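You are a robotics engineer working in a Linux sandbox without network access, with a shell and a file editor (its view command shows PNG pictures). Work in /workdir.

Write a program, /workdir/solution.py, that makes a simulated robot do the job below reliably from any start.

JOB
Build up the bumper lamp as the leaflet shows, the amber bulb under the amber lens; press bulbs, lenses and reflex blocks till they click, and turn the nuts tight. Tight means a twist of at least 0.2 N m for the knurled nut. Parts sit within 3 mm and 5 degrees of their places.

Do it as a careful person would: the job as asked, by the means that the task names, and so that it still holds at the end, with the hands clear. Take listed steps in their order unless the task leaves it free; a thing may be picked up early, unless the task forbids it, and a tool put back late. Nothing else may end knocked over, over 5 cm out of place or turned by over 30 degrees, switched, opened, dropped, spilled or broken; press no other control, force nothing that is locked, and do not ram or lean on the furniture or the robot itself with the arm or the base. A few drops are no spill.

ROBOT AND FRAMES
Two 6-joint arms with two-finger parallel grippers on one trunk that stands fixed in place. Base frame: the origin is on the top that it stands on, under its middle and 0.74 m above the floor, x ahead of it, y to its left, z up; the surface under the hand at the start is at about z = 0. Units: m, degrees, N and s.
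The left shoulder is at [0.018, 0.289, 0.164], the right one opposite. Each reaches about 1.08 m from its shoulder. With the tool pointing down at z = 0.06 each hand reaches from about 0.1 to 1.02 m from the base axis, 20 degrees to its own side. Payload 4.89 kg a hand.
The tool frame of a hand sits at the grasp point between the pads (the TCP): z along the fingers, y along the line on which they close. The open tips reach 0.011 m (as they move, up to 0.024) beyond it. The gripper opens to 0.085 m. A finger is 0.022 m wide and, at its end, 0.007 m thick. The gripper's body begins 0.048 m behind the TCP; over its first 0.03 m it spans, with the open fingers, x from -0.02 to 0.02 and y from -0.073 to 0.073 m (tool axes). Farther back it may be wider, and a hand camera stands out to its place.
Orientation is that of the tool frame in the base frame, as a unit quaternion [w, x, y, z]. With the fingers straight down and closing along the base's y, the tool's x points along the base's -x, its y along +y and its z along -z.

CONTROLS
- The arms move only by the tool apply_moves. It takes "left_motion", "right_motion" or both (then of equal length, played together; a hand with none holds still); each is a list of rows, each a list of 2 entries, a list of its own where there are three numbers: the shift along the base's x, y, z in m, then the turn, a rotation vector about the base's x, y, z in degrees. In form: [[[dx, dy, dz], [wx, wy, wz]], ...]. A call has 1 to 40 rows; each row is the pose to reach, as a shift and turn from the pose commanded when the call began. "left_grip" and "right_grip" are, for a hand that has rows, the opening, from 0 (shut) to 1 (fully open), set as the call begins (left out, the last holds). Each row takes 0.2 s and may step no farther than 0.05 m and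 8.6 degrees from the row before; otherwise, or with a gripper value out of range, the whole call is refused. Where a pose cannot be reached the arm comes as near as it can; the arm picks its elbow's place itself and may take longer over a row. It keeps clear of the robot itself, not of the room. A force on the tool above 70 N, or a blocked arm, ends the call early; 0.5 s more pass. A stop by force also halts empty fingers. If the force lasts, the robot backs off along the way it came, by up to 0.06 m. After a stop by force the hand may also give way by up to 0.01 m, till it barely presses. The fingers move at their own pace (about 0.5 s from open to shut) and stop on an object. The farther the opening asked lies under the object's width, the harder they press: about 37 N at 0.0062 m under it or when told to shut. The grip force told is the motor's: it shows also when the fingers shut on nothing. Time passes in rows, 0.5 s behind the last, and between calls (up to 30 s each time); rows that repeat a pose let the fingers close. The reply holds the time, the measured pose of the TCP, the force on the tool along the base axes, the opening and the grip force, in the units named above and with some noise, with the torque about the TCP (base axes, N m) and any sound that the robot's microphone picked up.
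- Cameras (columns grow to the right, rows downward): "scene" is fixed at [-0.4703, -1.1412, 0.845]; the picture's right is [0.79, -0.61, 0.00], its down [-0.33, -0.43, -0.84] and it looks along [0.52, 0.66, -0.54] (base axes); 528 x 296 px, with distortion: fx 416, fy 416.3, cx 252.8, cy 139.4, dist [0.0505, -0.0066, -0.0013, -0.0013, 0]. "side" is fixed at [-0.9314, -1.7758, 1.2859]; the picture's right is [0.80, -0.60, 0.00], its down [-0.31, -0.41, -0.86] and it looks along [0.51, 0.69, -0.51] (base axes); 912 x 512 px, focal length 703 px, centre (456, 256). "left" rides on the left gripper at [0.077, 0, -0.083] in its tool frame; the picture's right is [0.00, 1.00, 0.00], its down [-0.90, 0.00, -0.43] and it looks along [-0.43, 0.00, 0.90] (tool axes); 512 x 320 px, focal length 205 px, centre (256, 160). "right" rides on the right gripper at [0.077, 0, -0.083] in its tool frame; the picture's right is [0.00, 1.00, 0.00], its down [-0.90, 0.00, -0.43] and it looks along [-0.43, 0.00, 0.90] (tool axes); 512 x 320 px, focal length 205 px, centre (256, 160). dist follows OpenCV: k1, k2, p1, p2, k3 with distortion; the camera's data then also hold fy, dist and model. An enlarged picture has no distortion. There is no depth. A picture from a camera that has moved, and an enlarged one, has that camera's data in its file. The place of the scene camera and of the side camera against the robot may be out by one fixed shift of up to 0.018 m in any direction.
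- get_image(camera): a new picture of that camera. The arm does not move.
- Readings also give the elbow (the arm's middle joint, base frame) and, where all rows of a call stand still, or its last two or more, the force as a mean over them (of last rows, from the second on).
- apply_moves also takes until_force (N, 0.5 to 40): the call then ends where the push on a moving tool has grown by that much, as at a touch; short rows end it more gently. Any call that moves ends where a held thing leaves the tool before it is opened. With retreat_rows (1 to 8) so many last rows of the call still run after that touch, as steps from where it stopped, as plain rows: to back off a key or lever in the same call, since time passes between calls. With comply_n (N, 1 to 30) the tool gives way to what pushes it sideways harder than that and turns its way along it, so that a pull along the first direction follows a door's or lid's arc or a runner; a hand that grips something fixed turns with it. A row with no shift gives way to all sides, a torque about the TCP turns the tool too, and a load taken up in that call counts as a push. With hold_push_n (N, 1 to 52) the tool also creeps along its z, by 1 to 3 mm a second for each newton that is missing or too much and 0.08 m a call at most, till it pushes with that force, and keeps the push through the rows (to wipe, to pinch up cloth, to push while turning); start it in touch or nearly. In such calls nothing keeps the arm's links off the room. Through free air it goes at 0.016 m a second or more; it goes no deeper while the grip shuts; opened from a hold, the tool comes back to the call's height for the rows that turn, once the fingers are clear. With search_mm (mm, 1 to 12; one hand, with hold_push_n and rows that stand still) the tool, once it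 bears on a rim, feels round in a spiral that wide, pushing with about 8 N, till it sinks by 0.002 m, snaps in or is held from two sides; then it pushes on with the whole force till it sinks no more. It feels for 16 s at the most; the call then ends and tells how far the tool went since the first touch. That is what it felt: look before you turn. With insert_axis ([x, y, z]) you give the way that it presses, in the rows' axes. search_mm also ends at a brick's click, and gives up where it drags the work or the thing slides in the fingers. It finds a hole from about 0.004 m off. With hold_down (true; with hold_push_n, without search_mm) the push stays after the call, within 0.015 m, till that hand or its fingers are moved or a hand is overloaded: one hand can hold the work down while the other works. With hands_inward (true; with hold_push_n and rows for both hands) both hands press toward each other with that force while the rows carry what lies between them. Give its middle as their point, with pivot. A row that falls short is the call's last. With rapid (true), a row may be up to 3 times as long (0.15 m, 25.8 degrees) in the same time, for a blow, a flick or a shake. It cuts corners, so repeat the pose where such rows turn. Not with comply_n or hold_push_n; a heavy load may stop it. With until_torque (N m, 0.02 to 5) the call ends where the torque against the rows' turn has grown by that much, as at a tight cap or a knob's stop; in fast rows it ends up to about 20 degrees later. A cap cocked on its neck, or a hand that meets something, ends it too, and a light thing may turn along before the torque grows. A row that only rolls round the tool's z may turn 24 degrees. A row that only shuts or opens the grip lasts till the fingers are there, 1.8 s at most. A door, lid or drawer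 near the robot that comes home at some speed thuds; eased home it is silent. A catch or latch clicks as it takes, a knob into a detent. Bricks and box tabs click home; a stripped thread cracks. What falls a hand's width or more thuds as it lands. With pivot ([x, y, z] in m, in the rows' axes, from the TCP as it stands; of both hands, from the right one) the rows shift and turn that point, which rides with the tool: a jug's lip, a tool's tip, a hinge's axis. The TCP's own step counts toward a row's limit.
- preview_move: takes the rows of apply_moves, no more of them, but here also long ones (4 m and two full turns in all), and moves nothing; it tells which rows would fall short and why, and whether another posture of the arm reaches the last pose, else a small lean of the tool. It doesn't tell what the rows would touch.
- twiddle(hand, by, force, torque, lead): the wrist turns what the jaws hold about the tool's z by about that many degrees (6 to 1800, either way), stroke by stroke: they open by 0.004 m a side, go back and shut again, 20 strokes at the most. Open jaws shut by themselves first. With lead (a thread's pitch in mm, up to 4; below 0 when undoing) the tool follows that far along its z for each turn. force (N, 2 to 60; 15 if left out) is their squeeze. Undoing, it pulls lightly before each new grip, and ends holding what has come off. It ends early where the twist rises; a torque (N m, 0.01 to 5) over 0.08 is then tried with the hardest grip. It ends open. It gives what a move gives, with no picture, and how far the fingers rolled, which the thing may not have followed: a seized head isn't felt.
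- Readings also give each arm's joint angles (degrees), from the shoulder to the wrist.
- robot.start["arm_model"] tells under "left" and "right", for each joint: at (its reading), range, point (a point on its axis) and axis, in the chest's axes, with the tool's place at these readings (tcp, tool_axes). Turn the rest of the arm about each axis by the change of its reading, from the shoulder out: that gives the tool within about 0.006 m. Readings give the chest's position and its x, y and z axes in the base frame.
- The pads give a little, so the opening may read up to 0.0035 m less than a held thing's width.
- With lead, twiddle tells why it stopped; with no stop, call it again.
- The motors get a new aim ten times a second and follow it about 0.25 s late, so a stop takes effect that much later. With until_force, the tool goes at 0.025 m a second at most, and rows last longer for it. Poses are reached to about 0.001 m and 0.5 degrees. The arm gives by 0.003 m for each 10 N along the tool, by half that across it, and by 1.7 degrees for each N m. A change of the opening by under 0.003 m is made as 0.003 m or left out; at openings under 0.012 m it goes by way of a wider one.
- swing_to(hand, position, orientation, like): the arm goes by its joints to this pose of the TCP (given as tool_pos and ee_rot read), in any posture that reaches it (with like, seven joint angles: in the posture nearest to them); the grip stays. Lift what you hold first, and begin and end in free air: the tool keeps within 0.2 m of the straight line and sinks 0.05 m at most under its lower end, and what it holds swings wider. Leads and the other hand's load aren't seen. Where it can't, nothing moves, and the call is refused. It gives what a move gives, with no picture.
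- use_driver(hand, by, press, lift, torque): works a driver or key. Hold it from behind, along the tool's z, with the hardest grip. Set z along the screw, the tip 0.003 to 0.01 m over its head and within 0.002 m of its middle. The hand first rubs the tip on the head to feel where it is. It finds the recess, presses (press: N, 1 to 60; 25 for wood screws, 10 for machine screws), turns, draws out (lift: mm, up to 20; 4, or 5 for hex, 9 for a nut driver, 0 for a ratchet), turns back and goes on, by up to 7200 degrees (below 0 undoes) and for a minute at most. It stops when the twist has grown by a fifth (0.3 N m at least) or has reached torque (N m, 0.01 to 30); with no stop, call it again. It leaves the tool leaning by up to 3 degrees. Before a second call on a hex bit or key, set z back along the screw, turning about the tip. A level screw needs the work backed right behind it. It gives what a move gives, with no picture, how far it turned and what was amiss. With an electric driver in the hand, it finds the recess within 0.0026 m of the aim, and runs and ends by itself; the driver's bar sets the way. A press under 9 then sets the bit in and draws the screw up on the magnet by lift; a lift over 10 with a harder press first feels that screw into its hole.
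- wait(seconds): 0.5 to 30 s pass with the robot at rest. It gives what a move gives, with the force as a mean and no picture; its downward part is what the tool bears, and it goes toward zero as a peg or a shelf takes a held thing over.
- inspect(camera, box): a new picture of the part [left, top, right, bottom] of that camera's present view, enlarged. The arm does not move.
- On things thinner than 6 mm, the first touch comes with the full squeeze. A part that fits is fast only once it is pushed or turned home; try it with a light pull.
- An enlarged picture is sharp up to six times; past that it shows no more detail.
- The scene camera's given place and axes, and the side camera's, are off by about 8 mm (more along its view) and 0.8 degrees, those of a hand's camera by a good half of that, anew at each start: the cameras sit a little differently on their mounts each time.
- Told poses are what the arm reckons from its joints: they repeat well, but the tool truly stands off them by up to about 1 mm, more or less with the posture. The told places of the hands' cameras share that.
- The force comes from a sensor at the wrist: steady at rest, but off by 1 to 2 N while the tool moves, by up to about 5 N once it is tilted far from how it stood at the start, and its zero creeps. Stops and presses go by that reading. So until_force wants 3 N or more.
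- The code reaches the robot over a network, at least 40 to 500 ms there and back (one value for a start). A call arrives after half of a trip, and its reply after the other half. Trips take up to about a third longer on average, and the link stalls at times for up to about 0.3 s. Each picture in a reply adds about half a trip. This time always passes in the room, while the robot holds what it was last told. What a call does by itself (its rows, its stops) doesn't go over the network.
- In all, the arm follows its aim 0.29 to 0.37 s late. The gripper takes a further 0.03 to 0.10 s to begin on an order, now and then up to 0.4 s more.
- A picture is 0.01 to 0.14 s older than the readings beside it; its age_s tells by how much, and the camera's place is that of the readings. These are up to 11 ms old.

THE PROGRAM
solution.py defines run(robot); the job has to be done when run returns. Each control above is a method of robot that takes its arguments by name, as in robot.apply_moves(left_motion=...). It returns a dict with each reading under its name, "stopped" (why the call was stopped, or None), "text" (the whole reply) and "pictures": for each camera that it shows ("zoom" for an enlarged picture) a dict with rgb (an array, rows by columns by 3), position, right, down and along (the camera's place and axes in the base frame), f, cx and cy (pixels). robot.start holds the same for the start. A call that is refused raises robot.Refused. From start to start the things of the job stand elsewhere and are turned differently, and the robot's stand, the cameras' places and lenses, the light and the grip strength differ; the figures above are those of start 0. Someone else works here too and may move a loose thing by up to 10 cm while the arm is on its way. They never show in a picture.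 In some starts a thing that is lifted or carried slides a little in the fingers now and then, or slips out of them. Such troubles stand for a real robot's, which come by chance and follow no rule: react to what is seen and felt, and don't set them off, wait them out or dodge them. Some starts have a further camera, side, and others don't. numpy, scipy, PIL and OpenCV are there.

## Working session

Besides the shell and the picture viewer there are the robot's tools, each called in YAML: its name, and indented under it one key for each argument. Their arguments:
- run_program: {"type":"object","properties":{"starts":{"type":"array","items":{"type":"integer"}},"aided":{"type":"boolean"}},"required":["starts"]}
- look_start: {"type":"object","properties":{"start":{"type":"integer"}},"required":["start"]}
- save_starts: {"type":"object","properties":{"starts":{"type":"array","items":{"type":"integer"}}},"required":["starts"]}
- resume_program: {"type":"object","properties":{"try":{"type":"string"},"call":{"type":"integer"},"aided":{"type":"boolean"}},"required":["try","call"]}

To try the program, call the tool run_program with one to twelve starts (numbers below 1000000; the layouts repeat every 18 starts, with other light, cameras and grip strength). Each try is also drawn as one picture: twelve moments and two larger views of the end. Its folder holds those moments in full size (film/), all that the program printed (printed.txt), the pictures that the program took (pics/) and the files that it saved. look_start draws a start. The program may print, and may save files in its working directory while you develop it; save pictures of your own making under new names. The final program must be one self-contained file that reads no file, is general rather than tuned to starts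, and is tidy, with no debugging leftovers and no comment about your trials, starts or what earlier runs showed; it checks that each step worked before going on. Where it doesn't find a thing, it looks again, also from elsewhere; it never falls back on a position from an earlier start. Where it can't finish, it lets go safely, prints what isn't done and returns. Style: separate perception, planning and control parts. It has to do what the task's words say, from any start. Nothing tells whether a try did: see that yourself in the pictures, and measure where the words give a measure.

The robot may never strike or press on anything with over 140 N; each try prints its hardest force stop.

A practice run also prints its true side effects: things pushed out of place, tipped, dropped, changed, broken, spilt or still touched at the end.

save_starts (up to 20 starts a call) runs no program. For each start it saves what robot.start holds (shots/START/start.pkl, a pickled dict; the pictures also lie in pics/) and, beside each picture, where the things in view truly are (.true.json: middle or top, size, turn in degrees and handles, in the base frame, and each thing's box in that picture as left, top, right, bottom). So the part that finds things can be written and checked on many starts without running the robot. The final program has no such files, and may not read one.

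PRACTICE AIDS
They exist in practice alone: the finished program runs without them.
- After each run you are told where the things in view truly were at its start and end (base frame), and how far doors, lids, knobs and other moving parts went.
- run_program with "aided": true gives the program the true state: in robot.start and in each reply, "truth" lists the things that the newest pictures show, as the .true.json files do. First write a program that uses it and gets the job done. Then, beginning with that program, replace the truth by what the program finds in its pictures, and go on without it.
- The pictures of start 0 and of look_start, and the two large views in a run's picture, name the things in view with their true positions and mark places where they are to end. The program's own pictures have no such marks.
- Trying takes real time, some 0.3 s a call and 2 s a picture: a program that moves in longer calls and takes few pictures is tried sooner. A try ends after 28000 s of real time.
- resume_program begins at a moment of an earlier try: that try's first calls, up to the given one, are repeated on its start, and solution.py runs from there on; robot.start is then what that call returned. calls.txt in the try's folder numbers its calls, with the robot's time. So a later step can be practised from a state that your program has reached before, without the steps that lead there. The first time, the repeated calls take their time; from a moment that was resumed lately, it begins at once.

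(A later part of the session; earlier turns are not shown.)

```bash
cd /workdir && cat runs/022_start8/log.txt | cut -c1-170 | grep -v -e " down False" -e " shut " -e STATE -e " entry " -e " inserted" -e " spot " | tail -n +10; cat runs/022_start8/printed.txt; tail -5 runs/022_start8/replies.txt | cut -c1-600
```

```text
 122 #55 ADD amber lens [284.6 -405.6 21.7 58.3 84.3 84.2] [1.228e-05 1 -0.0009954] (amber lamp lens [-0.4464 0.373 -0.3039] -69 90)
 124 #56 ADD red lens [241.0 -545.6 22.1 89.6 9.8 9.8] [0.0007286 1 -0.0003759] (red lamp lens [-2.034 0.3556 0.05825] 13 90)
 128 #57 ADD white lens [321.8 -296.3 22.5 14.4 120.4 120.0] [0.002857 1 -0.003751] (white lamp lens [-1.19 -0.2716 0.4727] 167 90)
 138 #60 ADD reflex block [184.4 -419.9 12.5 -0.1 -0.0 113.5] [-0.001378 -0.001196 1] (red reflex block [-1.648 0.1396 -0.4853] 114 0)
 144 #62 ADD reflex block [152.1 -358.5 12.7 -0.1 0.2 90.7] [-0.004058 0.0009575 1] (red reflex block [-1.879 -0.4839 -0.3351] -89 0)
 147 #63 ADD nut [20.0 -272.8 7.8 -0.0 -0.0 -0.8] [0.0002491 -2.754e-05 1] (knurled nut [-0.9871 0.1724 -0.204] 71 0)
 155 #66 ADD amber bulb [107.5 292.7 9.9 119.9 18.0 120.2] [0.9653 0.261 -0.001678] (amber bulb [-0.5323 0.6737 -0.1454] 91 90)
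 157 #67 ADD reflector [79.5 181.6 10.5 -164.1 -73.9 -0.1] [0.0007371 1.501e-05 -1] (chrome reflector [-1.462 0.6154 0.4983] -131 0)
 162 #70 ADD reflector [325.4 154.7 10.1 0.0 -0.1 69.6] [0.001208 0.0001395 1] (chrome reflector [-0.5846 -0.3057 0.1146] 70 0)
 173 #74 ADD nut [110.2 -570.1 7.9 -0.0 0.1 -0.1] [-0.001472 -0.0008335 1] (knurled nut [0.1699 -0.1459 -0.07115] -156 0)
 182 #76 fallen False
 189 #79 ADD reflector [436.8 283.6 10.6 0.0 -0.2 3.8] [0.002787 0.0004272 1] (chrome reflector [0.7768 -0.3576 0.6201] -176 0)
 193 #81 ADD clear bulb [163.9 343.8 10.2 80.6 41.4 19.5] [-0.255 0.9669 -0.0004263] (clear bulb [0.8639 -0.1507 0.2298] -140 90)
 198 #83 ADD clear bulb [94.1 -19.5 10.1 -74.7 59.0 56.8] [-0.9655 -0.2604 0.0002755] (clear bulb [0.1086 0.5418 0.1058] -2 90)
 198 #83 ===== reflector -64
 198 #83 leg reflector (right True 0.7553 0.006 [0.0 0.0 21.7 180.0 0.0 0.0] [198.6 -163.7 34.0 0.2 0.1 89.8])
 202 #86 refit reflector 0.874 1 [1.9 -0.3 0.9 -0.3 0.0 0.1]
 212 #92 in hand 0.8019 0.8833 [0.4 0.6 -0.3 0.1 -0.0 -0.1]
 220 #95 pushed [0.0 0.4 0.3 -0.1 -0.3 0.1] [-0.3 -1 5.8]
 224 #98 seated 0.7321 0.9167 [0.2 0.0 0.4 -0.4 -0.3 -0.0]
 224 #98 ===== reflector 0
 233 #98 leg reflector (left True 0.7039 0.006 [0.0 0.0 21.7 0.0 180.0 0.0] [198.8 -99.7 34.1 0.2 0.1 89.8])
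 249 #101 refit reflector 0.7234 1 [-2.1 0.4 -0.0 -0.1 -0.0 -0.2]
 263 #107 in hand 0.7946 0.8208 [-0.7 0.8 0.4 0.0 0.0 0.1]
 272 #110 pushed [0.0 -0.3 0.9 0.1 0.1 0.1] [-1.1 0.3 6.1]
 276 #113 seated 0.7787 0.9167 [0.1 -1.0 1.1 2.6 0.4 0.2]
 276 #113 ===== reflector 64
 285 #113 leg reflector (left False 23.14 0.006 [0.0 15.9 -13.4 39.0 39.0 -83.7] [60.0 160.0 17.5 69.3 69.3 69.3])
 295 #115 refit reflector 0.6717 1 [0.7 -0.0 -0.1 0.2 0.3 0.0]
 311 #121 in hand 0.6159 0.8292 [-7.0 -0.1 10.6 0.0 0.0 -0.1]
 319 #124 set down True [0.2 0.1 -3.7 0.1 0.0 -0.4]
 324 #126 leg reflector (left False 11.86 0.006 [0.0 13.4 15.9 104.1 104.1 -37.9] [320.0 240.0 10.2 0.0 0.0 -30.0])
 330 #128 refit reflector 0.4982 0.7208 [-12.5 0.8 -0.3 0.0 0.3 -0.4]
 333 #128 leg reflector (left False 11.89 0.006 [0.0 13.4 15.9 104.1 104.1 -37.9] [320.0 240.0 10.2 0.0 0.0 -30.0])
 337 #130 refit reflector 0.5965 0.7 [-0.0 -0.9 0.1 0.0 0.2 0.0]
 347 #136 in hand 0.7601 0.6542 [-3.5 -0.9 1.3 -0.2 13.4 -0.2]
 355 #139 set down True [-0.0 0.2 0.7 0.0 0.3 -0.2]
 357 #141 leg reflector (left True 0.5166 0.006 [0.0 0.0 21.7 0.0 180.0 0.0] [199.0 -35.7 34.2 0.2 0.1 89.8])
 361 #143 refit reflector 0.2937 1 [1.0 2.2 0.4 0.0 -0.0 -0.1]
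 361 #143 TROUBLE the reflector is not where it was
 422 #151 fallen (reflector 0.5463 1 [320.9 242.2 10.4 -173.6 46.8 -0.1])
 422 #151 ADD reflector [320.9 242.2 10.4 -173.6 46.8 -0.1] [0.0001274 -0.003116 -1] (chrome reflector [-0.1057 2.157 -3.562] 150 166)
 428 #151 leg reflector (left False 23.03 0.006 [0.0 -15.9 -13.4 -39.0 39.0 83.7] [320.0 240.0 17.5 -87.8 23.5 -23.5])
 454 #154 refit reflector 0.5798 1 [0.1 0.1 -0.1 -0.5 0.3 0.1]
 469 #160 in hand 0.4068 0.7792 [-2.0 0.0 4.9 -0.2 0.0 0.2]
 475 #163 set down True [-0.1 0.5 0.3 -0.1 0.2 0.0]
 480 #165 leg reflector (left False 11.64 0.006 [0.0 -13.4 15.9 -104.1 104.1 37.9] [320.0 240.0 10.2 0.0 0.0 150.0])
 485 #167 refit reflector 0.6329 0.7042 [-0.9 1.3 0.0 0.1 -0.1 0.3]
 496 #174 in hand 0.8093 0.6375 [-1.7 -0.1 1.5 -0.1 0.0 0.2]
 504 #177 set down True [-0.0 -0.1 -0.5 0.2 0.3 0.0]
 507 #179 leg reflector (left True 0.5166 0.006 [0.0 0.0 21.7 0.0 180.0 0.0] [199.0 -35.7 34.2 0.2 0.1 89.8])
 514 #182 refit reflector 0.7706 1 [0.6 1.9 0.4 0.1 0.2 0.3]
 524 #188 in hand 0.7956 0.8208 [0.7 0.8 -0.3 -0.1 0.0 0.2]
 534 #191 pushed [0.2 -0.5 0.2 0.3 -0.7 -0.0] [-2.3 0.4 8.8]
 538 #194 seated 0.779 0.9167 [0.3 -0.7 1.1 2.5 -0.4 -0.0]
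 538 #194 ===== clear bulb -64
 541 #194 leg clear bulb (left True 7.985 0.006 [-4.0 15.3 23.8 88.5 114.9 -32.2] [198.7 -163.7 50.2 -0.1 0.2 -90.2])
 548 #196 refit clear bulb 0.895 0.9167 [-1.9 0.2 0.6 -0.8 0.9 -0.0]
 563 #202 in hand 0.8361 0.5667 [-1.7 -0.6 -0.4 -0.5 -0.0 -0.5]
 570 #205 pushed [0.8 -0.2 7.2 0.3 -0.3 -0.2] [-0.3 -0.9 -0.6]
 574 #206 pushed [0.7 -0.0 0.4 -0.0 0.2 0.3] [0.3 2.6 4.5]
 580 #210 seated 0.6989 0.8 [0.9 -0.1 2.6 -0.2 -1.7 0.8]
 585 #212 touch [0.2 -0.2 0.7 0.0 -0.1 -0.1]
 591 #213 press 25 [0.4 -0.5 -0.4 0.0 -0.1 -0.1] 0
 592 #214 ===== clear bulb 0
 595 #214 leg clear bulb (left False 35.93 0.006 [-12.5 -16.7 0.0 37.8 104.2 104.2] [300.0 180.0 10.0 -54.9 73.6 33.8])
 603 #218 refit clear bulb 0.9407 0.7125 [-1.9 0.3 0.1 0.0 0.0 -0.6]
 615 #224 in hand 0.8573 0.75 [0.5 -0.1 -1.4 0.0 0.0 -0.1]
 621 #227 set down True [0.6 0.3 1.5 -0.1 0.3 0.1]
 624 #229 leg clear bulb (left True 3.592 0.006 [-15.3 -4.1 23.8 -18.4 139.0 6.7] [198.9 -99.7 50.3 -0.1 0.2 -90.2])
 627 #231 refit clear bulb 0.9512 0.9125 [0.6 0.1 0.8 0.1 0.1 0.1]
 639 #237 in hand 0.7523 0.5417 [0.4 -1.3 -0.5 -0.2 -0.0 -0.4]
 643 #240 pushed [0.1 0.4 7.2 -0.3 -0.1 -0.2] [-0.3 -0.8 -0.5]
 647 #241 pushed [-0.3 -0.1 0.5 -0.1 -0.0 0.5] [0.6 -0.5 5.3]
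 654 #245 seated 0.8466 0.7958 [0.6 0.4 3.9 -0.6 0.5 -0.1]
 658 #247 touch [-0.1 -0.3 0.9 0.0 0.0 -0.1]
 663 #248 press 25 [0.3 -0.2 -0.5 -0.5 -0.3 0.3] 0
 664 #249 ===== amber bulb 64
 665 #249 leg amber bulb (right True 4.384 0.006 [14.3 3.9 25.0 166.0 22.0 -52.3] [199.0 -35.7 50.4 -0.1 0.2 -90.2])
 697 #256 refit amber bulb 0.6528 0.9042 [1.4 -1.0 0.0 -0.1 -0.1 -1.0]
 712 #262 in hand 0.6614 0.5625 [-0.6 -0.5 0.4 0.3 0.0 0.5]
 720 #265 pushed [0.2 0.3 -0.8 0.0 -0.1 -0.1] [-0.4 -1.3 1.3]
 728 #269 seated 0.8133 0.6708 [-1.2 -0.3 -0.9 -0.2 1.5 -0.1]
 732 #271 touch [0.5 -0.2 0.1 -0.0 -0.2 0.0]
 738 #272 press 25 [0.8 0.5 -1.2 -0.1 -0.0 0.0] 0
 739 #273 ===== white lens -64
 748 #276 refit white lens 0.7242 1 [1.4 0.7 0.0 0.1 -0.1 0.0]
 748 #276 ripple white lens 1 0.01915
 755 #279 refit white lens 0.6788 1 [0.1 -0.7 -0.6 0.0 0.0 0.4]
 755 #279 ripple white lens -1 0.0006655
 757 #279 leg white lens (left False 13.05 0.006 [0.0 14.6 12.2 97.5 97.5 -45.5] [340.0 260.0 26.8 0.0 0.0 -30.0])
 780 #285 refit white lens 0.9859 1 [-1.1 0.8 1.0 0.0 -0.1 -0.4]
 803 #292 in hand 0.8799 0.8333 [-0.5 -1.0 0.3 0.0 0.0 0.0]
 810 #295 set down True [0.2 0.4 0.9 -0.1 -0.0 -0.1]
 813 #297 leg white lens (left True 0.7016 0.006 [-0.0 0.0 22.2 0.0 180.0 0.0] [198.7 -163.7 50.5 0.2 0.1 89.8])
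 818 #299 refit white lens 0.915 1 [-0.6 -0.1 1.3 0.2 0.2 -0.0]
 831 #305 in hand 0.9452 0.8208 [-0.7 0.8 0.8 0.0 -0.0 0.0]
 843 #309 pushed [0.5 -0.9 2.9 -0.1 -0.3 0.3] [-0.6 -0.2 0.4]
 849 #313 seated 0.8861 0.8833 [-0.0 -0.2 2.9 -0.1 1.2 0.4]
 854 #315 touch [0.0 0.3 1.1 -0.2 -0.2 0.2]
 859 #316 press 25 [-0.1 0.3 -0.1 0.3 0.2 0.0] 0
 860 #317 ===== red lens 0
 878 #321 refit red lens 0.9294 1 [2.4 -1.0 0.8 0.2 0.1 -0.1]
 878 #321 ripple red lens 1 0.08581
 880 #321 leg red lens (right False 11.51 0.006 [0.0 13.4 13.4 100.8 100.8 -41.8] [420.0 -380.0 26.8 0.0 0.0 180.0])
 887 #323 refit red lens 0.9496 1 [-0.5 0.6 0.1 -0.2 -0.1 0.1]
 905 #330 in hand 0.7772 0.775 [-0.3 -0.5 1.7 0.0 -0.0 0.1]
 913 #333 set down True [-0.3 0.5 -0.0 0.3 -0.1 -0.2]
 915 #335 leg red lens (right True 0.3851 0.006 [-0.0 0.0 22.2 180.0 -0.0 0.0] [198.9 -99.7 50.5 0.2 0.1 89.8])
 919 #337 refit red lens 0.9634 1 [-0.6 0.3 1.5 0.0 0.0 -0.2]
 930 #343 in hand 0.8691 0.7458 [-0.0 0.5 -0.4 -0.3 -0.0 0.1]
 942 #347 pushed [0.3 0.4 2.2 -0.0 0.3 -0.0] [1.4 -0.7 -0.4]
 948 #351 seated 0.9632 0.6375 [0.6 0.4 1.4 0.4 -0.4 0.3]
 953 #353 touch [0.6 -0.2 0.3 0.2 0.3 0.3]
 958 #354 press 25 [0.6 -0.1 -0.8 0.2 0.3 -0.3] 0
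 959 #355 ===== amber lens 64
 965 #357 refit amber lens 0.8128 1 [2.2 0.2 0.7 0.0 0.1 0.1]
 965 #357 ripple amber lens 1 0.01082
 968 #357 leg amber lens (right False 11.31 0.006 [0.0 13.4 13.4 100.8 100.8 -41.8] [360.0 -380.0 26.8 0.0 0.0 180.0])
 977 #360 refit amber lens 0.9059 1 [-0.9 -0.2 -0.2 0.0 -0.3 0.1]
 992 #366 in hand 0.8438 0.7667 [-0.9 -0.7 1.7 0.1 0.0 -0.1]
1000 #369 set down True [-0.1 0.2 0.6 0.2 -0.0 0.0]
1003 #371 leg amber lens (right True 0.3944 0.006 [-0.0 0.0 22.2 180.0 -0.0 0.0] [199.0 -35.7 50.6 -0.1 0.2 -90.2])
1007 #373 refit amber lens 0.9235 1 [-0.9 -0.8 1.9 0.0 0.0 -0.2]
1021 #379 in hand 0.6848 0.8792 [0.7 -1.0 1.1 0.1 -0.0 -0.3]
1027 #383 in hand 0.7344 0.7875 [-0.7 0.4 -0.1 0.1 -0.0 -0.2]
1034 #387 in hand 0.7447 0.7833 [0.5 -0.0 -0.4 0.0 -0.0 -0.0]
1042 #391 in hand 0.7512 0.7833 [-0.2 0.0 -0.0 0.0 -0.0 -0.0]
1048 #394 TROUBLE the amber lens would not go into its seat
1049 #394 leg amber lens (right False 8.795 0.006 [-0.3 -0.7 22.8 179.9 -0.7 0.0] [40.0 -160.0 26.8 -0.0 -0.0 -60.0])
1054 #396 in hand 0.8619 0.7583 [1.0 -0.1 -0.5 -0.1 -0.0 0.3]
1060 #399 set down True [0.8 0.2 2.1 -0.2 -0.2 -0.3]
1065 #403 refit amber lens 0.7537 1 [0.5 0.2 0.8 -0.2 0.2 -0.3]
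1065 #403 ripple amber lens 1 0.002291
1072 #403 leg amber lens (right False 23.91 0.006 [0.0 13.4 -13.4 35.2 35.2 -84.9] [40.0 -160.0 21.6 80.9 46.7 46.7])
1080 #405 refit amber lens 0.9063 1 [-0.4 0.3 0.6 0.1 -0.2 0.1]
1113 #413 in hand 0.7581 0.8667 [-0.1 0.4 0.6 0.2 0.0 0.0]
1121 #416 set down True [-0.4 0.2 0.8 -0.1 0.1 -0.3]
1127 #418 leg amber lens (left False 12.16 0.006 [0.0 12.2 14.6 104.1 104.1 -37.9] [40.0 -160.0 26.7 -0.0 -0.0 -120.0])
1143 #418 no free way for the right arm
1146 #418 leg amber lens (left False 12.16 0.006 [0.0 12.2 14.6 104.1 104.1 -37.9] [40.0 -160.0 26.7 -0.0 -0.0 -120.0])
1163 #418 no free way for the right arm
1166 #418 leg amber lens (left False 12.16 0.006 [0.0 12.2 14.6 104.1 104.1 -37.9] [40.0 -160.0 26.7 -0.0 -0.0 -120.0])
1186 #418 no free way for the right arm
1189 #418 leg amber lens (left False 12.16 0.006 [0.0 12.2 14.6 104.1 104.1 -37.9] [40.0 -160.0 26.7 -0.0 -0.0 -120.0])
1205 #418 no free way for the right arm
1208 #418 leg amber lens (left False 12.16 0.006 [0.0 12.2 14.6 104.1 104.1 -37.9] [40.0 -160.0 26.7 -0.0 -0.0 -120.0])
1225 #418 no free way for the right arm
1228 #418 leg amber lens (left False 12.16 0.006 [0.0 12.2 14.6 104.1 104.1 -37.9] [40.0 -160.0 26.7 -0.0 -0.0 -120.0])
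1247 #418 no free way for the right arm
1249 #418 leg amber lens (left False 12.16 0.006 [0.0 12.2 14.6 104.1 104.1 -37.9] [40.0 -160.0 26.7 -0.0 -0.0 -120.0])
1267 #418 no free way for the right arm
1270 #418 leg amber lens (left False 12.16 0.006 [0.0 12.2 14.6 104.1 104.1 -37.9] [40.0 -160.0 26.7 -0.0 -0.0 -120.0])
1289 #418 no free way for the right arm
1292 #418 leg amber lens (left False 12.16 0.006 [0.0 12.2 14.6 104.1 104.1 -37.9] [40.0 -160.0 26.7 -0.0 -0.0 -120.0])
1311 #418 no free way for the right arm
1314 #418 leg amber lens (left False 12.16 0.006 [0.0 12.2 14.6 104.1 104.1 -37.9] [40.0 -160.0 26.7 -0.0 -0.0 -120.0])
1332 #418 no free way for the right arm
1334 #418 leg amber lens (left False 12.16 0.006 [0.0 12.2 14.6 104.1 104.1 -37.9] [40.0 -160.0 26.7 -0.0 -0.0 -120.0])
1351 #418 no free way for the right arm
1354 #418 leg amber lens (left False 12.16 0.006 [0.0 12.2 14.6 104.1 104.1 -37.9] [40.0 -160.0 26.7 -0.0 -0.0 -120.0])
1375 #418 no free way for the right arm
1378 #418 leg amber lens (left False 12.16 0.006 [0.0 12.2 14.6 104.1 104.1 -37.9] [40.0 -160.0 26.7 -0.0 -0.0 -120.0])
1398 #418 no free way for the right arm
1401 #418 leg amber lens (left False 12.16 0.006 [0.0 12.2 14.6 104.1 104.1 -37.9] [40.0 -160.0 26.7 -0.0 -0.0 -120.0])
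1418 #418 no free way for the right arm
1420 #418 leg amber lens (left False 12.16 0.006 [0.0 12.2 14.6 104.1 104.1 -37.9] [40.0 -160.0 26.7 -0.0 -0.0 -120.0])
1437 #418 no free way for the right arm
1439 #418 leg amber lens (left False 12.16 0.006 [0.0 12.2 14.6 104.1 104.1 -37.9] [40.0 -160.0 26.7 -0.0 -0.0 -120.0])
1458 #418 no free way for the right arm
1460 #418 leg amber lens (left False 12.16 0.006 [0.0 12.2 14.6 104.1 104.1 -37.9] [40.0 -160.0 26.7 -0.0 -0.0 -120.0])
1477 #418 no free way for the right arm
1480 #418 leg amber lens (left False 12.16 0.006 [0.0 12.2 14.6 104.1 104.1 -37.9] [40.0 -160.0 26.7 -0.0 -0.0 -120.0])
1496 #418 no free way for the right arm
1498 #418 leg amber lens (left False 12.16 0.006 [0.0 12.2 14.6 104.1 104.1 -37.9] [40.0 -160.0 26.7 -0.0 -0.0 -120.0])
1515 #418 no free way for the right arm
1518 #418 leg amber lens (left False 12.16 0.006 [0.0 12.2 14.6 104.1 104.1 -37.9] [40.0 -160.0 26.7 -0.0 -0.0 -120.0])
1534 #418 no free way for the right arm
1536 #418 leg amber lens (left False 12.16 0.006 [0.0 12.2 14.6 104.1 104.1 -37.9] [40.0 -160.0 26.7 -0.0 -0.0 -120.0])
1552 #418 no free way for the right arm
1555 #418 leg amber lens (left False 12.16 0.006 [0.0 12.2 14.6 104.1 104.1 -37.9] [40.0 -160.0 26.7 -0.0 -0.0 -120.0])
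1571 #418 no free way for the right arm
1574 #418 leg amber lens (left False 12.16 0.006 [0.0 12.2 14.6 104.1 104.1 -37.9] [40.0 -160.0 26.7 -0.0 -0.0 -120.0])
1590 #418 no free way for the right arm
1590 #418 TROUBLE the amber lens did not get to its seat
1593 #418 leg amber lens (left False 12.16 0.006 [0.0 12.2 14.6 104.1 104.1 -37.9] [40.0 -160.0 26.7 -0.0 -0.0 -120.0])
1609 #418 no free way for the right arm
1611 #418 leg amber lens (left False 12.16 0.006 [0.0 12.2 14.6 104.1 104.1 -37.9] [40.0 -160.0 26.7 -0.0 -0.0 -120.0])
1627 #418 no free way for the right arm
1630 #418 leg amber lens (left False 12.16 0.006 [0.0 12.2 14.6 104.1 104.1 -37.9] [40.0 -160.0 26.7 -0.0 -0.0 -120.0])
1645 #418 no free way for the right arm
1647 #418 leg amber lens (left False 12.16 0.006 [0.0 12.2 14.6 104.1 104.1 -37.9] [40.0 -160.0 26.7 -0.0 -0.0 -120.0])
1664 #418 no free way for the right arm
1666 #418 leg amber lens (left False 12.16 0.006 [0.0 12.2 14.6 104.1 104.1 -37.9] [40.0 -160.0 26.7 -0.0 -0.0 -120.0])
1682 #418 no free way for the right arm
1685 #418 leg amber lens (left False 12.16 0.006 [0.0 12.2 14.6 104.1 104.1 -37.9] [40.0 -160.0 26.7 -0.0 -0.0 -120.0])
1701 #418 no free way for the right arm
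1703 #418 leg amber lens (left False 12.16 0.006 [0.0 12.2 14.6 104.1 104.1 -37.9] [40.0 -160.0 26.7 -0.0 -0.0 -120.0])
1719 #418 no free way for the right arm
1722 #418 leg amber lens (left False 12.16 0.006 [0.0 12.2 14.6 104.1 104.1 -37.9] [40.0 -160.0 26.7 -0.0 -0.0 -120.0])
1738 #418 no free way for the right arm
1741 #418 leg amber lens (left False 12.16 0.006 [0.0 12.2 14.6 104.1 104.1 -37.9] [40.0 -160.0 26.7 -0.0 -0.0 -120.0])
< truncated lines 203-441 >
...0 -120.0])
4071 #418 no free way for the right arm
4074 #418 leg amber lens (left False 12.16 0.006 [0.0 12.2 14.6 104.1 104.1 -37.9] [40.0 -160.0 26.7 -0.0 -0.0 -120.0])
4090 #418 no free way for the right arm
4092 #418 leg amber lens (left False 12.16 0.006 [0.0 12.2 14.6 104.1 104.1 -37.9] [40.0 -160.0 26.7 -0.0 -0.0 -120.0])
4111 #418 no free way for the right arm
4114 #418 leg amber lens (left False 12.16 0.006 [0.0 12.2 14.6 104.1 104.1 -37.9] [40.0 -160.0 26.7 -0.0 -0.0 -120.0])
4131 #418 no free way for the right arm
4133 #418 leg amber lens (left False 12.16 0.006 [0.0 12.2 14.6 104.1 104.1 -37.9] [40.0 -160.0 26.7 -0.0 -0.0 -120.0])
4150 #418 no free way for the right arm
4152 #418 leg amber lens (left False 12.16 0.006 [0.0 12.2 14.6 104.1 104.1 -37.9] [40.0 -160.0 26.7 -0.0 -0.0 -120.0])
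4169 #418 no free way for the right arm
4172 #418 leg amber lens (left False 12.16 0.006 [0.0 12.2 14.6 104.1 104.1 -37.9] [40.0 -160.0 26.7 -0.0 -0.0 -120.0])
4188 #418 no free way for the right arm
4190 #418 leg amber lens (left False 12.16 0.006 [0.0 12.2 14.6 104.1 104.1 -37.9] [40.0 -160.0 26.7 -0.0 -0.0 -120.0])
4207 #418 no free way for the right arm
4210 #418 leg amber lens (left False 12.16 0.006 [0.0 12.2 14.6 104.1 104.1 -37.9] [40.0 -160.0 26.7 -0.0 -0.0 -120.0])
4228 #418 no free way for the right arm
4231 #418 leg amber lens (left False 12.16 0.006 [0.0 12.2 14.6 104.1 104.1 -37.9] [40.0 -160.0 26.7 -0.0 -0.0 -120.0])
4247 #418 no free way for the right arm
4250 #418 leg amber lens (left False 12.16 0.006 [0.0 12.2 14.6 104.1 104.1 -37.9] [40.0 -160.0 26.7 -0.0 -0.0 -120.0])
4268 #418 no free way for the right arm
4270 #418 leg amber lens (left False 12.16 0.006 [0.0 12.2 14.6 104.1 104.1 -37.9] [40.0 -160.0 26.7 -0.0 -0.0 -120.0])
4288 #418 no free way for the right arm
4291 #418 leg amber lens (left False 12.16 0.006 [0.0 12.2 14.6 104.1 104.1 -37.9] [40.0 -160.0 26.7 -0.0 -0.0 -120.0])
4308 #418 no free way for the right arm
4311 #418 leg amber lens (left False 12.16 0.006 [0.0 12.2 14.6 104.1 104.1 -37.9] [40.0 -160.0 26.7 -0.0 -0.0 -120.0])
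4328 #418 no free way for the right arm
4330 #418 leg amber lens (left False 12.16 0.006 [0.0 12.2 14.6 104.1 104.1 -37.9] [40.0 -160.0 26.7 -0.0 -0.0 -120.0])
4347 #418 no free way for the right arm
4349 #418 leg amber lens (left False 12.16 0.006 [0.0 12.2 14.6 104.1 104.1 -37.9] [40.0 -160.0 26.7 -0.0 -0.0 -120.0])
4367 #418 no free way for the right arm
4369 #418 leg amber lens (left False 12.16 0.006 [0.0 12.2 14.6 104.1 104.1 -37.9] [40.0 -160.0 26.7 -0.0 -0.0 -120.0])
4386 #418 no free way for the right arm
4389 #418 leg amber lens (left False 12.16 0.006 [0.0 12.2 14.6 104.1 104.1 -37.9] [40.0 -160.0 26.7 -0.0 -0.0 -120.0])
4405 #418 no free way for the right arm
4408 #418 leg amber lens (left False 12.16 0.006 [0.0 12.2 14.6 104.1 104.1 -37.9] [40.0 -160.0 26.7 -0.0 -0.0 -120.0])
4426 #418 no free way for the right arm
4429 #418 leg amber lens (left False 12.16 0.006 [0.0 12.2 14.6 104.1 104.1 -37.9] [40.0 -160.0 26.7 -0.0 -0.0 -120.0])
4446 #418 no free way for the right arm
4448 #418 leg amber lens (left False 12.16 0.006 [0.0 12.2 14.6 104.1 104.1 -37.9] [40.0 -160.0 26.7 -0.0 -0.0 -120.0])
4466 #418 no free way for the right arm
4468 #418 leg amber lens (left False 12.16 0.006 [0.0 12.2 14.6 104.1 104.1 -37.9] [40.0 -160.0 26.7 -0.0 -0.0 -120.0])
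4486 #418 no free way for the right arm
4488 #418 leg amber lens (left False 12.16 0.006 [0.0 12.2 14.6 104.1 104.1 -37.9] [40.0 -160.0 26.7 -0.0 -0.0 -120.0])
4506 #418 no free way for the right arm
4509 #418 leg amber lens (left False 12.16 0.006 [0.0 12.2 14.6 104.1 104.1 -37.9] [40.0 -160.0 26.7 -0.0 -0.0 -120.0])
4526 #418 no free way for the right arm
4530 #418 leg amber lens (left False 12.16 0.006 [0.0 12.2 14.6 104.1 104.1 -37.9] [40.0 -160.0 26.7 -0.0 -0.0 -120.0])
4556 #418 no free way for the right arm
4556 #418 TROUBLE the amber lens did not get to its seat
4559 #418 leg amber lens (left False 12.16 0.006 [0.0 12.2 14.6 104.1 104.1 -37.9] [40.0 -160.0 26.7 -0.0 -0.0 -120.0])
4584 #418 no free way for the right arm
4588 #418 leg amber lens (left False 12.16 0.006 [0.0 12.2 14.6 104.1 104.1 -37.9] [40.0 -160.0 26.7 -0.0 -0.0 -120.0])
4606 #418 no free way for the right arm
4608 #418 leg amber lens (left False 12.16 0.006 [0.0 12.2 14.6 104.1 104.1 -37.9] [40.0 -160.0 26.7 -0.0 -0.0 -120.0])
4626 #418 no free way for the right arm
4629 #418 leg amber lens (left False 12.16 0.006 [0.0 12.2 14.6 104.1 104.1 -37.9] [40.0 -160.0 26.7 -0.0 -0.0 -120.0])
4646 #418 no free way for the right arm
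4648 #418 leg amber lens (left False 12.16 0.006 [0.0 12.2 14.6 104.1 104.1 -37.9] [40.0 -160.0 26.7 -0.0 -0.0 -120.0])
4667 #418 no free way for the right arm
4670 #418 leg amber lens (left False 12.16 0.006 [0.0 12.2 14.6 104.1 104.1 -37.9] [40.0 -160.0 26.7 -0.0 -0.0 -120.0])
4686 #418 no free way for the right arm
4689 #418 leg amber lens (left False 12.16 0.006 [0.0 12.2 14.6 104.1 104.1 -37.9] [40.0 -160.0 26.7 -0.0 -0.0 -120.0])
4708 #418 no free way for the right arm
4710 #418 leg amber lens (left False 12.16 0.006 [0.0 12.2 14.6 104.1 104.1 -37.9] [40.0 -160.0 26.7 -0.0 -0.0 -120.0])
4726 #418 no free way for the right arm
4728 #418 leg amber lens (left False 12.16 0.006 [0.0 12.2 14.6 104.1 104.1 -37.9] [40.0 -160.0 26.7 -0.0 -0.0 -120.0])
4744 #418 no free way for the right arm
4747 #418 leg amber lens (left False 12.16 0.006 [0.0 12.2 14.6 104.1 104.1 -37.9] [40.0 -160.0 26.7 -0.0 -0.0 -120.0])
4763 #418 no free way for the right arm
4766 #418 leg amber lens (left False 12.16 0.006 [0.0 12.2 14.6 104.1 104.1 -37.9] [40.0 -160.0 26.7 -0.0 -0.0 -120.0])
4786 #418 no free way for the right arm
4789 #418 leg amber lens (left False 12.16 0.006 [0.0 12.2 14.6 104.1 104.1 -37.9] [40.0 -160.0 26.7 -0.0 -0.0 -120.0])
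4805 #418 no free way for the right arm
4808 #418 leg amber lens (left False 12.16 0.006 [0.0 12.2 14.6 104.1 104.1 -37.9] [40.0 -160.0 26.7 -0.0 -0.0 -120.0])
4826 #418 no free way for the right arm
4829 #418 leg amber lens (left False 12.16 0.006 [0.0 12.2 14.6 104.1 104.1 -37.9] [40.0 -160.0 26.7 -0.0 -0.0 -120.0])
4850 #418 no free way for the right arm
4853 #418 leg amber lens (left False 12.16 0.006 [0.0 12.2 14.6 104.1 104.1 -37.9] [40.0 -160.0 26.7 -0.0 -0.0 -120.0])
4872 #418 no free way for the right arm
4874 #418 leg amber lens (left False 12.16 0.006 [0.0 12.2 14.6 104.1 104.1 -37.9] [40.0 -160.0 26.7 -0.0 -0.0 -120.0])
4893 #418 no free way for the right arm
4897 #418 leg amber lens (left False 12.16 0.006 [0.0 12.2 14.6 104.1 104.1 -37.9] [40.0 -160.0 26.7 -0.0 -0.0 -120.0])
4920 #418 no free way for the right arm
4923 #418 leg amber lens (left False 12.16 0.006 [0.0 12.2 14.6 104.1 104.1 -37.9] [40.0 -160.0 26.7 -0.0 -0.0 -120.0])
4941 #418 no free way for the right arm
4946 #418 leg amber lens (left False 12.16 0.006 [0.0 12.2 14.6 104.1 104.1 -37.9] [40.0 -160.0 26.7 -0.0 -0.0 -120.0])
4971 #418 no free way for the right arm
4975 #418 leg amber lens (left False 12.16 0.006 [0.0 12.2 14.6 104.1 104.1 -37.9] [40.0 -160.0 26.7 -0.0 -0.0 -120.0])
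4999 #418 no free way for the right arm
5003 #418 leg amber lens (left False 12.16 0.006 [0.0 12.2 14.6 104.1 104.1 -37.9] [40.0 -160.0 26.7 -0.0 -0.0 -120.0])
5027 #418 no free way for the right arm
5031 #418 leg amber lens (left False 12.16 0.006 [0.0 12.2 14.6 104.1 104.1 -37.9] [40.0 -160.0 26.7 -0.0 -0.0 -120.0])
5055 #418 no free way for the right arm
5059 #418 leg amber lens (left False 12.16 0.006 [0.0 12.2 14.6 104.1 104.1 -37.9] [40.0 -160.0 26.7 -0.0 -0.0 -120.0])
5083 #418 no free way for the right arm
5087 #418 leg amber lens (left False 12.16 0.006 [0.0 12.2 14.6 104.1 104.1 -37.9] [40.0 -160.0 26.7 -0.0 -0.0 -120.0])
5104 #418 no free way for the right arm
5107 #418 leg amber lens (left False 12.16 0.006 [0.0 12.2 14.6 104.1 104.1 -37.9] [40.0 -160.0 26.7 -0.0 -0.0 -120.0])
5125 #418 no free way for the right arm
5125 #418 TROUBLE the amber lens did not get to its seat
5128 #418 leg amber lens (left False 12.16 0.006 [0.0 12.2 14.6 104.1 104.1 -37.9] [40.0 -160.0 26.7 -0.0 -0.0 -120.0])
5145 #418 no free way for the right arm
5147 #418 leg amber lens (left False 12.16 0.006 [0.0 12.2 14.6 104.1 104.1 -37.9] [40.0 -160.0 26.7 -0.0 -0.0 -120.0])
5165 #418 no free way for the right arm
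5167 #418 leg amber lens (left False 12.16 0.006 [0.0 12.2 14.6 104.1 104.1 -37.9] [40.0 -160.0 26.7 -0.0 -0.0 -120.0])
5186 #418 no free way for the right arm
5189 #418 leg amber lens (left False 12.16 0.006 [0.0 12.2 14.6 104.1 104.1 -37.9] [40.0 -160.0 26.7 -0.0 -0.0 -120.0])
5209 #418 no free way for the right arm
5212 #418 leg amber lens (left False 12.16 0.006 [0.0 12.2 14.6 104.1 104.1 -37.9] [40.0 -160.0 26.7 -0.0 -0.0 -120.0])
5229 #418 no free way for the right arm
5232 #418 leg amber lens (left False 12.16 0.006 [0.0 12.2 14.6 104.1 104.1 -37.9] [40.0 -160.0 26.7 -0.0 -0.0 -120.0])
5249 #418 no free way for the right arm
5251 #418 leg amber lens (left False 12.16 0.006 [0.0 12.2 14.6 104.1 104.1 -37.9] [40.0 -160.0 26.7 -0.0 -0.0 -120.0])
5268 #418 no free way for the right arm
5270 #418 leg amber lens (left False 12.16 0.006 [0.0 12.2 14.6 104.1 104.1 -37.9] [40.0 -160.0 26.7 -0.0 -0.0 -120.0])
5287 #418 no free way for the right arm
5289 #418 leg amber lens (left False 12.16 0.006 [0.0 12.2 14.6 104.1 104.1 -37.9] [40.0 -160.0 26.7 -0.0 -0.0 -120.0])
5307 #418 no free way for the right arm
5310 #418 leg amber lens (left False 12.16 0.006 [0.0 12.2 14.6 104.1 104.1 -37.9] [40.0 -160.0 26.7 -0.0 -0.0 -120.0])
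5329 #418 no free way for the right arm
5332 #418 leg amber lens (left False 12.16 0.006 [0.0 12.2 14.6 104.1 104.1 -37.9] [40.0 -160.0 26.7 -0.0 -0.0 -120.0])
5350 #418 no free way for the right arm
5352 #418 leg amber lens (left False 12.16 0.006 [0.0 12.2 14.6 104.1 104.1 -37.9] [40.0 -160.0 26.7 -0.0 -0.0 -120.0])
5369 #418 no free way for the right arm
5372 #418 leg amber lens (left False 12.16 0.006 [0.0 12.2 14.6 104.1 104.1 -37.9] [40.0 -160.0 26.7 -0.0 -0.0 -120.0])
5389 #418 no free way for the right arm
5391 #418 leg amber lens (left False 12.16 0.006 [0.0 12.2 14.6 104.1 104.1 -37.9] [40.0 -160.0 26.7 -0.0 -0.0 -120.0])
5408 #418 no free way for the right arm
5410 #418 leg amber lens (left False 12.16 0.006 [0.0 12.2 14.6 104.1 104.1 -37.9] [40.0 -160.0 26.7 -0.0 -0.0 -120.0])
5427 #418 no free way for the right arm
5430 #418 leg amber lens (left False 12.16 0.006 [0.0 12.2 14.6 104.1 104.1 -37.9] [40.0 -160.0 26.7 -0.0 -0.0 -120.0])
5447 #418 no free way for the right arm
5449 #418 leg amber lens (left False 12.16 0.006 [0.0 12.2 14.6 104.1 104.1 -37.9] [40.0 -160.0 26.7 -0.0 -0.0 -120.0])
5465 #418 no free way for the right arm
5468 #418 leg amber lens (left False 12.16 0.006 [0.0 12.2 14.6 104.1 104.1 -37.9] [40.0 -160.0 26.7 -0.0 -0.0 -120.0])
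5484 #418 no free way for the right arm
5486 #418 leg amber lens (left False 12.16 0.006 [0.0 12.2 14.6 104.1 104.1 -37.9] [40.0 -160.0 26.7 -0.0 -0.0 -120.0])
5503 #418 no free way for the right arm
5505 #418 leg amber lens (left False 12.16 0.006 [0.0 12.2 14.6 104.1 104.1 -37.9] [40.0 -160.0 26.7 -0.0 -0.0 -120.0])
5523 #418 no free way for the right arm
5525 #418 leg amber lens (left False 12.16 0.006 [0.0 12.2 14.6 104.1 104.1 -37.9] [40.0 -160.0 26.7 -0.0 -0.0 -120.0])
5544 #418 no free way for the right arm
5546 #418 leg amber lens (left False 12.16 0.006 [0.0 12.2 14.6 104.1 104.1 -37.9] [40.0 -160.0 26.7 -0.0 -0.0 -120.0])
5564 #418 no free way for the right arm
5566 #418 leg amber lens (left False 12.16 0.006 [0.0 12.2 14.6 104.1 104.1 -37.9] [40.0 -160.0 26.7 -0.0 -0.0 -120.0])
5584 #418 no free way for the right arm
5587 #418 leg amber lens (left False 12.16 0.006 [0.0 12.2 14.6 104.1 104.1 -37.9] [40.0 -160.0 26.7 -0.0 -0.0 -120.0])
5603 #418 no free way for the right arm
5606 #418 leg amber lens (left False 12.16 0.006 [0.0 12.2 14.6 104.1 104.1 -37.9] [40.0 -160.0 26.7 -0.0 -0.0 -120.0])
5624 #418 no free way for the right arm
5624 #418 TROUBLE the amber lens did not get to its seat
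5645 #418 END
While fitting the reflector: the reflector is not where it was.
While fitting the amber lens: the amber lens would not go into its seat.
While fitting the amber lens: the amber lens did not get to its seat.
While fitting the amber lens: the amber lens did not get to its seat.
While fitting the amber lens: the amber lens did not get to its seat.
While fitting the amber lens: the amber lens did not get to its seat.
While fitting the amber lens: the amber lens did not get to its seat.
While fitting the amber lens: the amber lens did not get to its seat.
While fitting the amber lens: the amber lens did not get to its seat.
While fitting the amber lens: the amber lens did not get to its seat.
While fitting the amber lens: the amber lens did not get to its seat.
Stopped: the amber lens could not be fitted. Not fitted: amber lens, reflex block, reflex block, bezel, nut, nut.
While clearing the hands: no free way for the right arm.
   time_s: 1025.2 | left_tool_pos: [-0.2315, 0.7436, 0.287] | left_ee_rot: [-0.002, 0.966, -0.26, -0.001] | left_force: [-0.1, 0.3, 0.2] | left_ft_torque: [-0.03, -0.02, -0.03] | left_opening: 0.0 | left_finger_force: 31.9 | left_joint angles: [-150.0, -10.1, 0.0, 108.0, 98.1, 89.8, -0.2] | left_elbow: [0.1279, 0.3889, 0.5821] | right_tool_pos: [0.0273, -0.1532, 0.0362] | right_ee_rot: [0.369, 0.24, 0.892, -0.1] | right_force: [-0.4, -0.1, -3.0] | right_ft_torque: [-0.16, -0.44, 0.08] | right_opening: 0.0601 | right_finger_force: 25.9 | right_joint angles: [97.3, 9.2, 0.0, 136.7, 114.4, 124.1,
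#417 apply_moves {'right_motion': 1, 'right_grip': 0.8470588235294116}
   time_s: 1026.6 | left_tool_pos: [-0.2315, 0.7436, 0.287] | left_ee_rot: [-0.002, 0.966, -0.26, -0.001] | left_force: [-0.3, 0.2, 0.0] | left_mean force: [-0.12, 0.16, 0.14] | left_ft_torque: [-0.02, -0.06, -0.02] | left_opening: 0.0 | left_finger_force: 31.9 | left_joint angles: [-150.0, -10.1, 0.0, 108.0, 98.1, 89.8, -0.2] | left_elbow: [0.1279, 0.3889, 0.5821] | right_tool_pos: [0.0273, -0.1532, 0.0361] | right_ee_rot: [0.369, 0.24, 0.892, -0.1] | right_force: [-0.1, 0.1, -4.3] | right_mean force: [-0.08, -0.04, -4.17] | right_ft_torque: [-0.25, -0.42, 0.03] | right_opening: 0.0719 | righ
#418 apply_moves {'right_motion': 2}
   time_s: 1028.1 | left_tool_pos: [-0.2315, 0.7436, 0.287] | left_ee_rot: [-0.002, 0.966, -0.26, -0.001] | left_force: [-0.2, -0.1, 0.0] | left_ft_torque: [0.02, -0.03, -0.02] | left_opening: 0.0 | left_finger_force: 32.1 | left_joint angles: [-150.0, -10.1, 0.0, 108.0, 98.0, 89.8, -0.2] | left_elbow: [0.1279, 0.3889, 0.5821] | right_tool_pos: [0.0273, -0.1535, 0.0865] | right_ee_rot: [0.367, 0.24, 0.893, -0.098] | right_force: [-0.7, 0.1, -4.7] | right_ft_torque: [-0.27, -0.52, 0.06] | right_opening: 0.0719 | right_finger_force: 0.1 | right_joint angles: [97.3, 1.4, 0.0, 134.0, 104.5, 124.1,
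```

View /workdir/runs/022_start4/film.png

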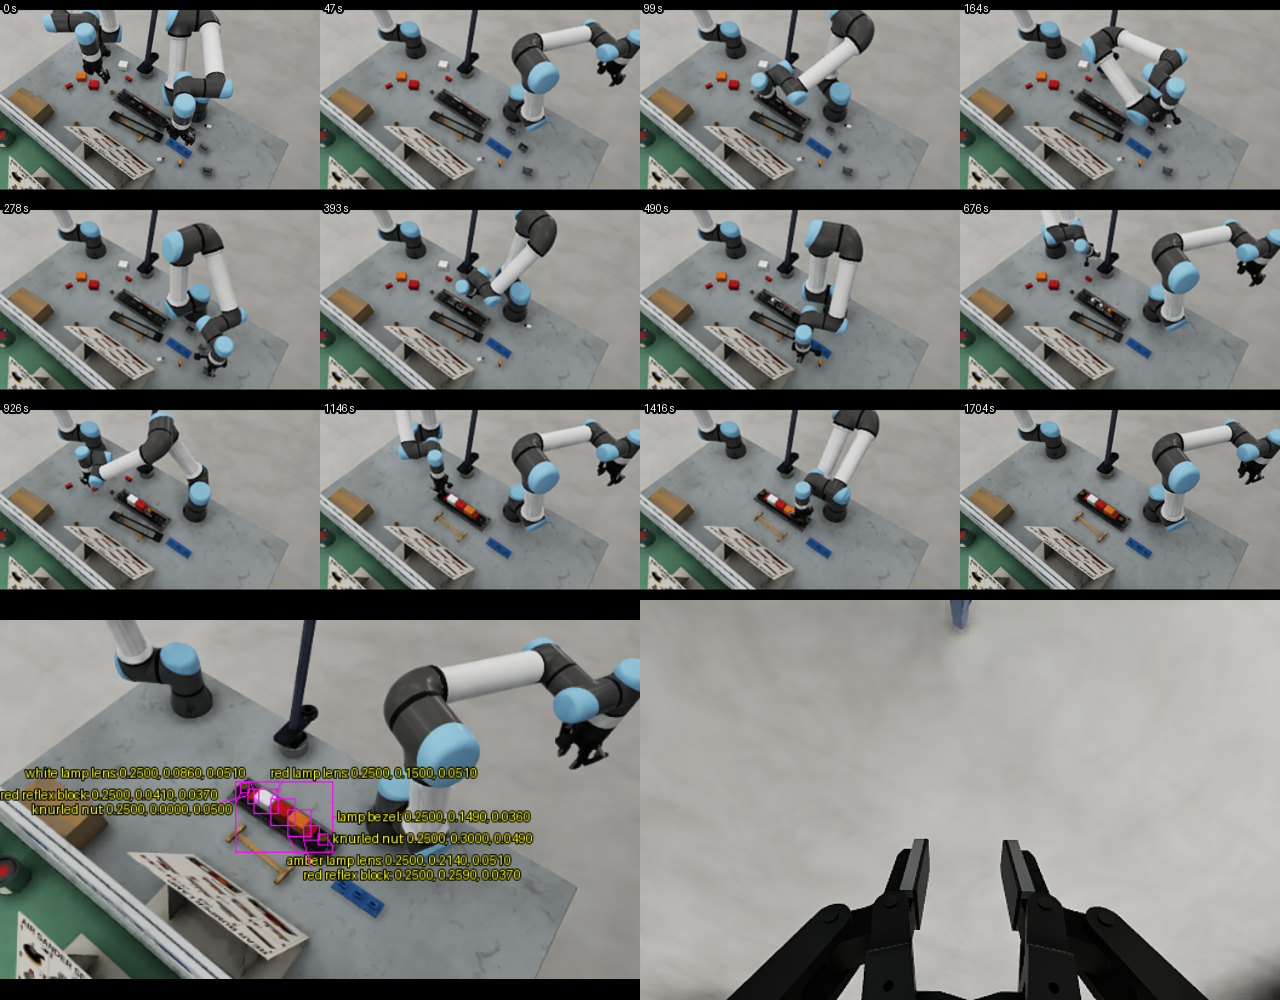

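```bash
cd /workdir && ls -la runs/*/kept.pkl | awk '{print $5, $9}'; cat tmp/held.py | head -50; cat tmp/edit.py; cat tmp/st.py; sed -n 1,60p tmp/dev.py; cat tmp/showk.py
```

```text
15804334 runs/012_start7/kept.pkl
12348409 runs/013_start7/kept.pkl
7408657 runs/014_start7/kept.pkl
10371418 runs/015_start7/kept.pkl
2473002 runs/016_start7/kept.pkl
12846238 runs/017_start7/kept.pkl
19256244 runs/018_start7/kept.pkl
6455021 runs/019_start7/kept.pkl
43147443 runs/020_start0/kept.pkl
26778391 runs/020_start1/kept.pkl
26777569 runs/020_start2/kept.pkl
50100435 runs/020_start3/kept.pkl
100669922 runs/021_start1/kept.pkl
54579485 runs/022_start3/kept.pkl
52593004 runs/022_start4/kept.pkl
43151611 runs/022_start8/kept.pkl
from dev import *
K={k.name:k for k in list(KIT)+[BEZEL]}
ims=[]
for run in sys.argv[1].split(','):
  for p in load(glob.glob('/workdir/runs/%s*/kept.pkl'%run)[0]):
    if p.name!='held' or (len(sys.argv)>2 and sys.argv[2] not in p.extra['kind']): continue
    k=K[p.extra['kind']]; t=time.time(); f=held_fit(k,p.extra['start'],p)
    d=to_step(inverse(p.tool)@f.pose@inverse(p.extra['start'])@p.tool)*U
    print(run,p.extra['call'],k.name,'%.2f %.2f'%(f.score,f.seen),d.round(1),'old',(step_between(p.extra['at'],f.pose)*U).round(1),'%.2fs'%(time.time()-t))
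    ims.append(draw(p,[(k.shape,f.pose)],gain=1.25,count=110,text='%s %.2f'%(p.extra['call'],f.score)))
mont(ims[:20],4,scale=.8)
def sub(path, old, new, count=1):
    path='/workdir/'+path
    t=open(path).read()
    assert old in t, (path, old[:80])
    open(path,'w').write(t.replace(old,new,count))
def between(path, start, end, new):
    path='/workdir/'+path
    t=open(path).read(); a=t.index(start); b=t.index(end,a) if end else len(t)
    open(path,'w').write(t[:a]+new+t[b:])
from dev import *
import os
os.chdir('/workdir/tmp')
src=open('/workdir/exp/common.py').read()
exec(src,lib.__dict__)
from lib import *
class R:
    Refused=Exception
    start={}
def state(run,call=None):
    d=glob.glob('/workdir/runs/%s*'%run)[0]
    fs=sorted(glob.glob(d+'/state_*.pkl'),key=lambda f:int(f.split('_')[-1][:-4]))
    f=fs[-1] if call is None else d+'/state_%d.pkl'%call
    return lib.load_state(R(),f)
import sys,pickle,glob,time; sys.path[:0]=['/workdir','/workdir/tmp']
from lib import *
import lib
from mont import mont
np.set_printoptions(precision=2,suppress=True,linewidth=200)
U=np.array([1e3,1e3,1e3,1,1,1])
def pic(d,fix=None):
    t=d['told']
    p=Picture(dict(rgb=d['rgb'],right=t[:3,0],down=t[:3,1],along=t[:3,2],position=t[:3,3],f=d['f'],cx=d['centre'][0]+.5,cy=d['centre'][1]+.5),np.eye(4),d['hand'],d['tool'],d['opening'],d['rods'])
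    p.pose=d['pose'] if fix is None else p.told@fix
    p.name=d.get('name'); p.extra=d
    return p
def load(f,fix=None): return [pic(d,None if fix is None else fix[d['hand']]) for d in pickle.load(open(f,'rb'))]
def draw(p,items,scale=1,gain=1,count=200,text=None,others=()):
    im=np.clip(p.rgb[:,:,::-1]*float(gain),0,255).astype(np.uint8)
    if scale!=1: im=cv2.resize(im,None,fx=scale,fy=scale,interpolation=cv2.INTER_CUBIC)
    im=np.ascontiguousarray(im)
    for sh,at in items:
        pts,n,t=edge_points(sh,at,p,count); pts=pts[p.shows(pts,others)]
        for u in p.project(pts): cv2.circle(im,tuple((((u+.5)*scale-.5)*16).round().astype(int).tolist()),12,(0,255,0),-1,cv2.LINE_AA,4)
    if text: cv2.putText(im,text,(3,14),0,0.5,(0,255,255),1)
    return im
from dev import *
K={k.name:k for k in list(KIT)+[BEZEL]}
run=sys.argv[1]; P=load(glob.glob('/workdir/runs/%s*/kept.pkl'%run)[0]); names=sys.argv[2].split(',') if len(sys.argv)>2 else None
P=[p for p in P if not names or names==['all'] or p.name in names]
if len(sys.argv)>3: P=P[int(sys.argv[3]):int(sys.argv[4])]
ims=[]
for p in P:
    items=[(K[p.extra['kind']].shape,p.extra['at'])] if 'kind' in p.extra else []
    if p.name=='seat': items.append((HOUSING.shape,p.extra['housing']))
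    ims.append(draw(p,items,gain=1.25,count=110,text='%s #%s'%(p.name,p.extra.get('call'))))
mont(ims,3 if len(ims)<10 else 4,scale=1 if len(ims)<10 else 0.9)
```

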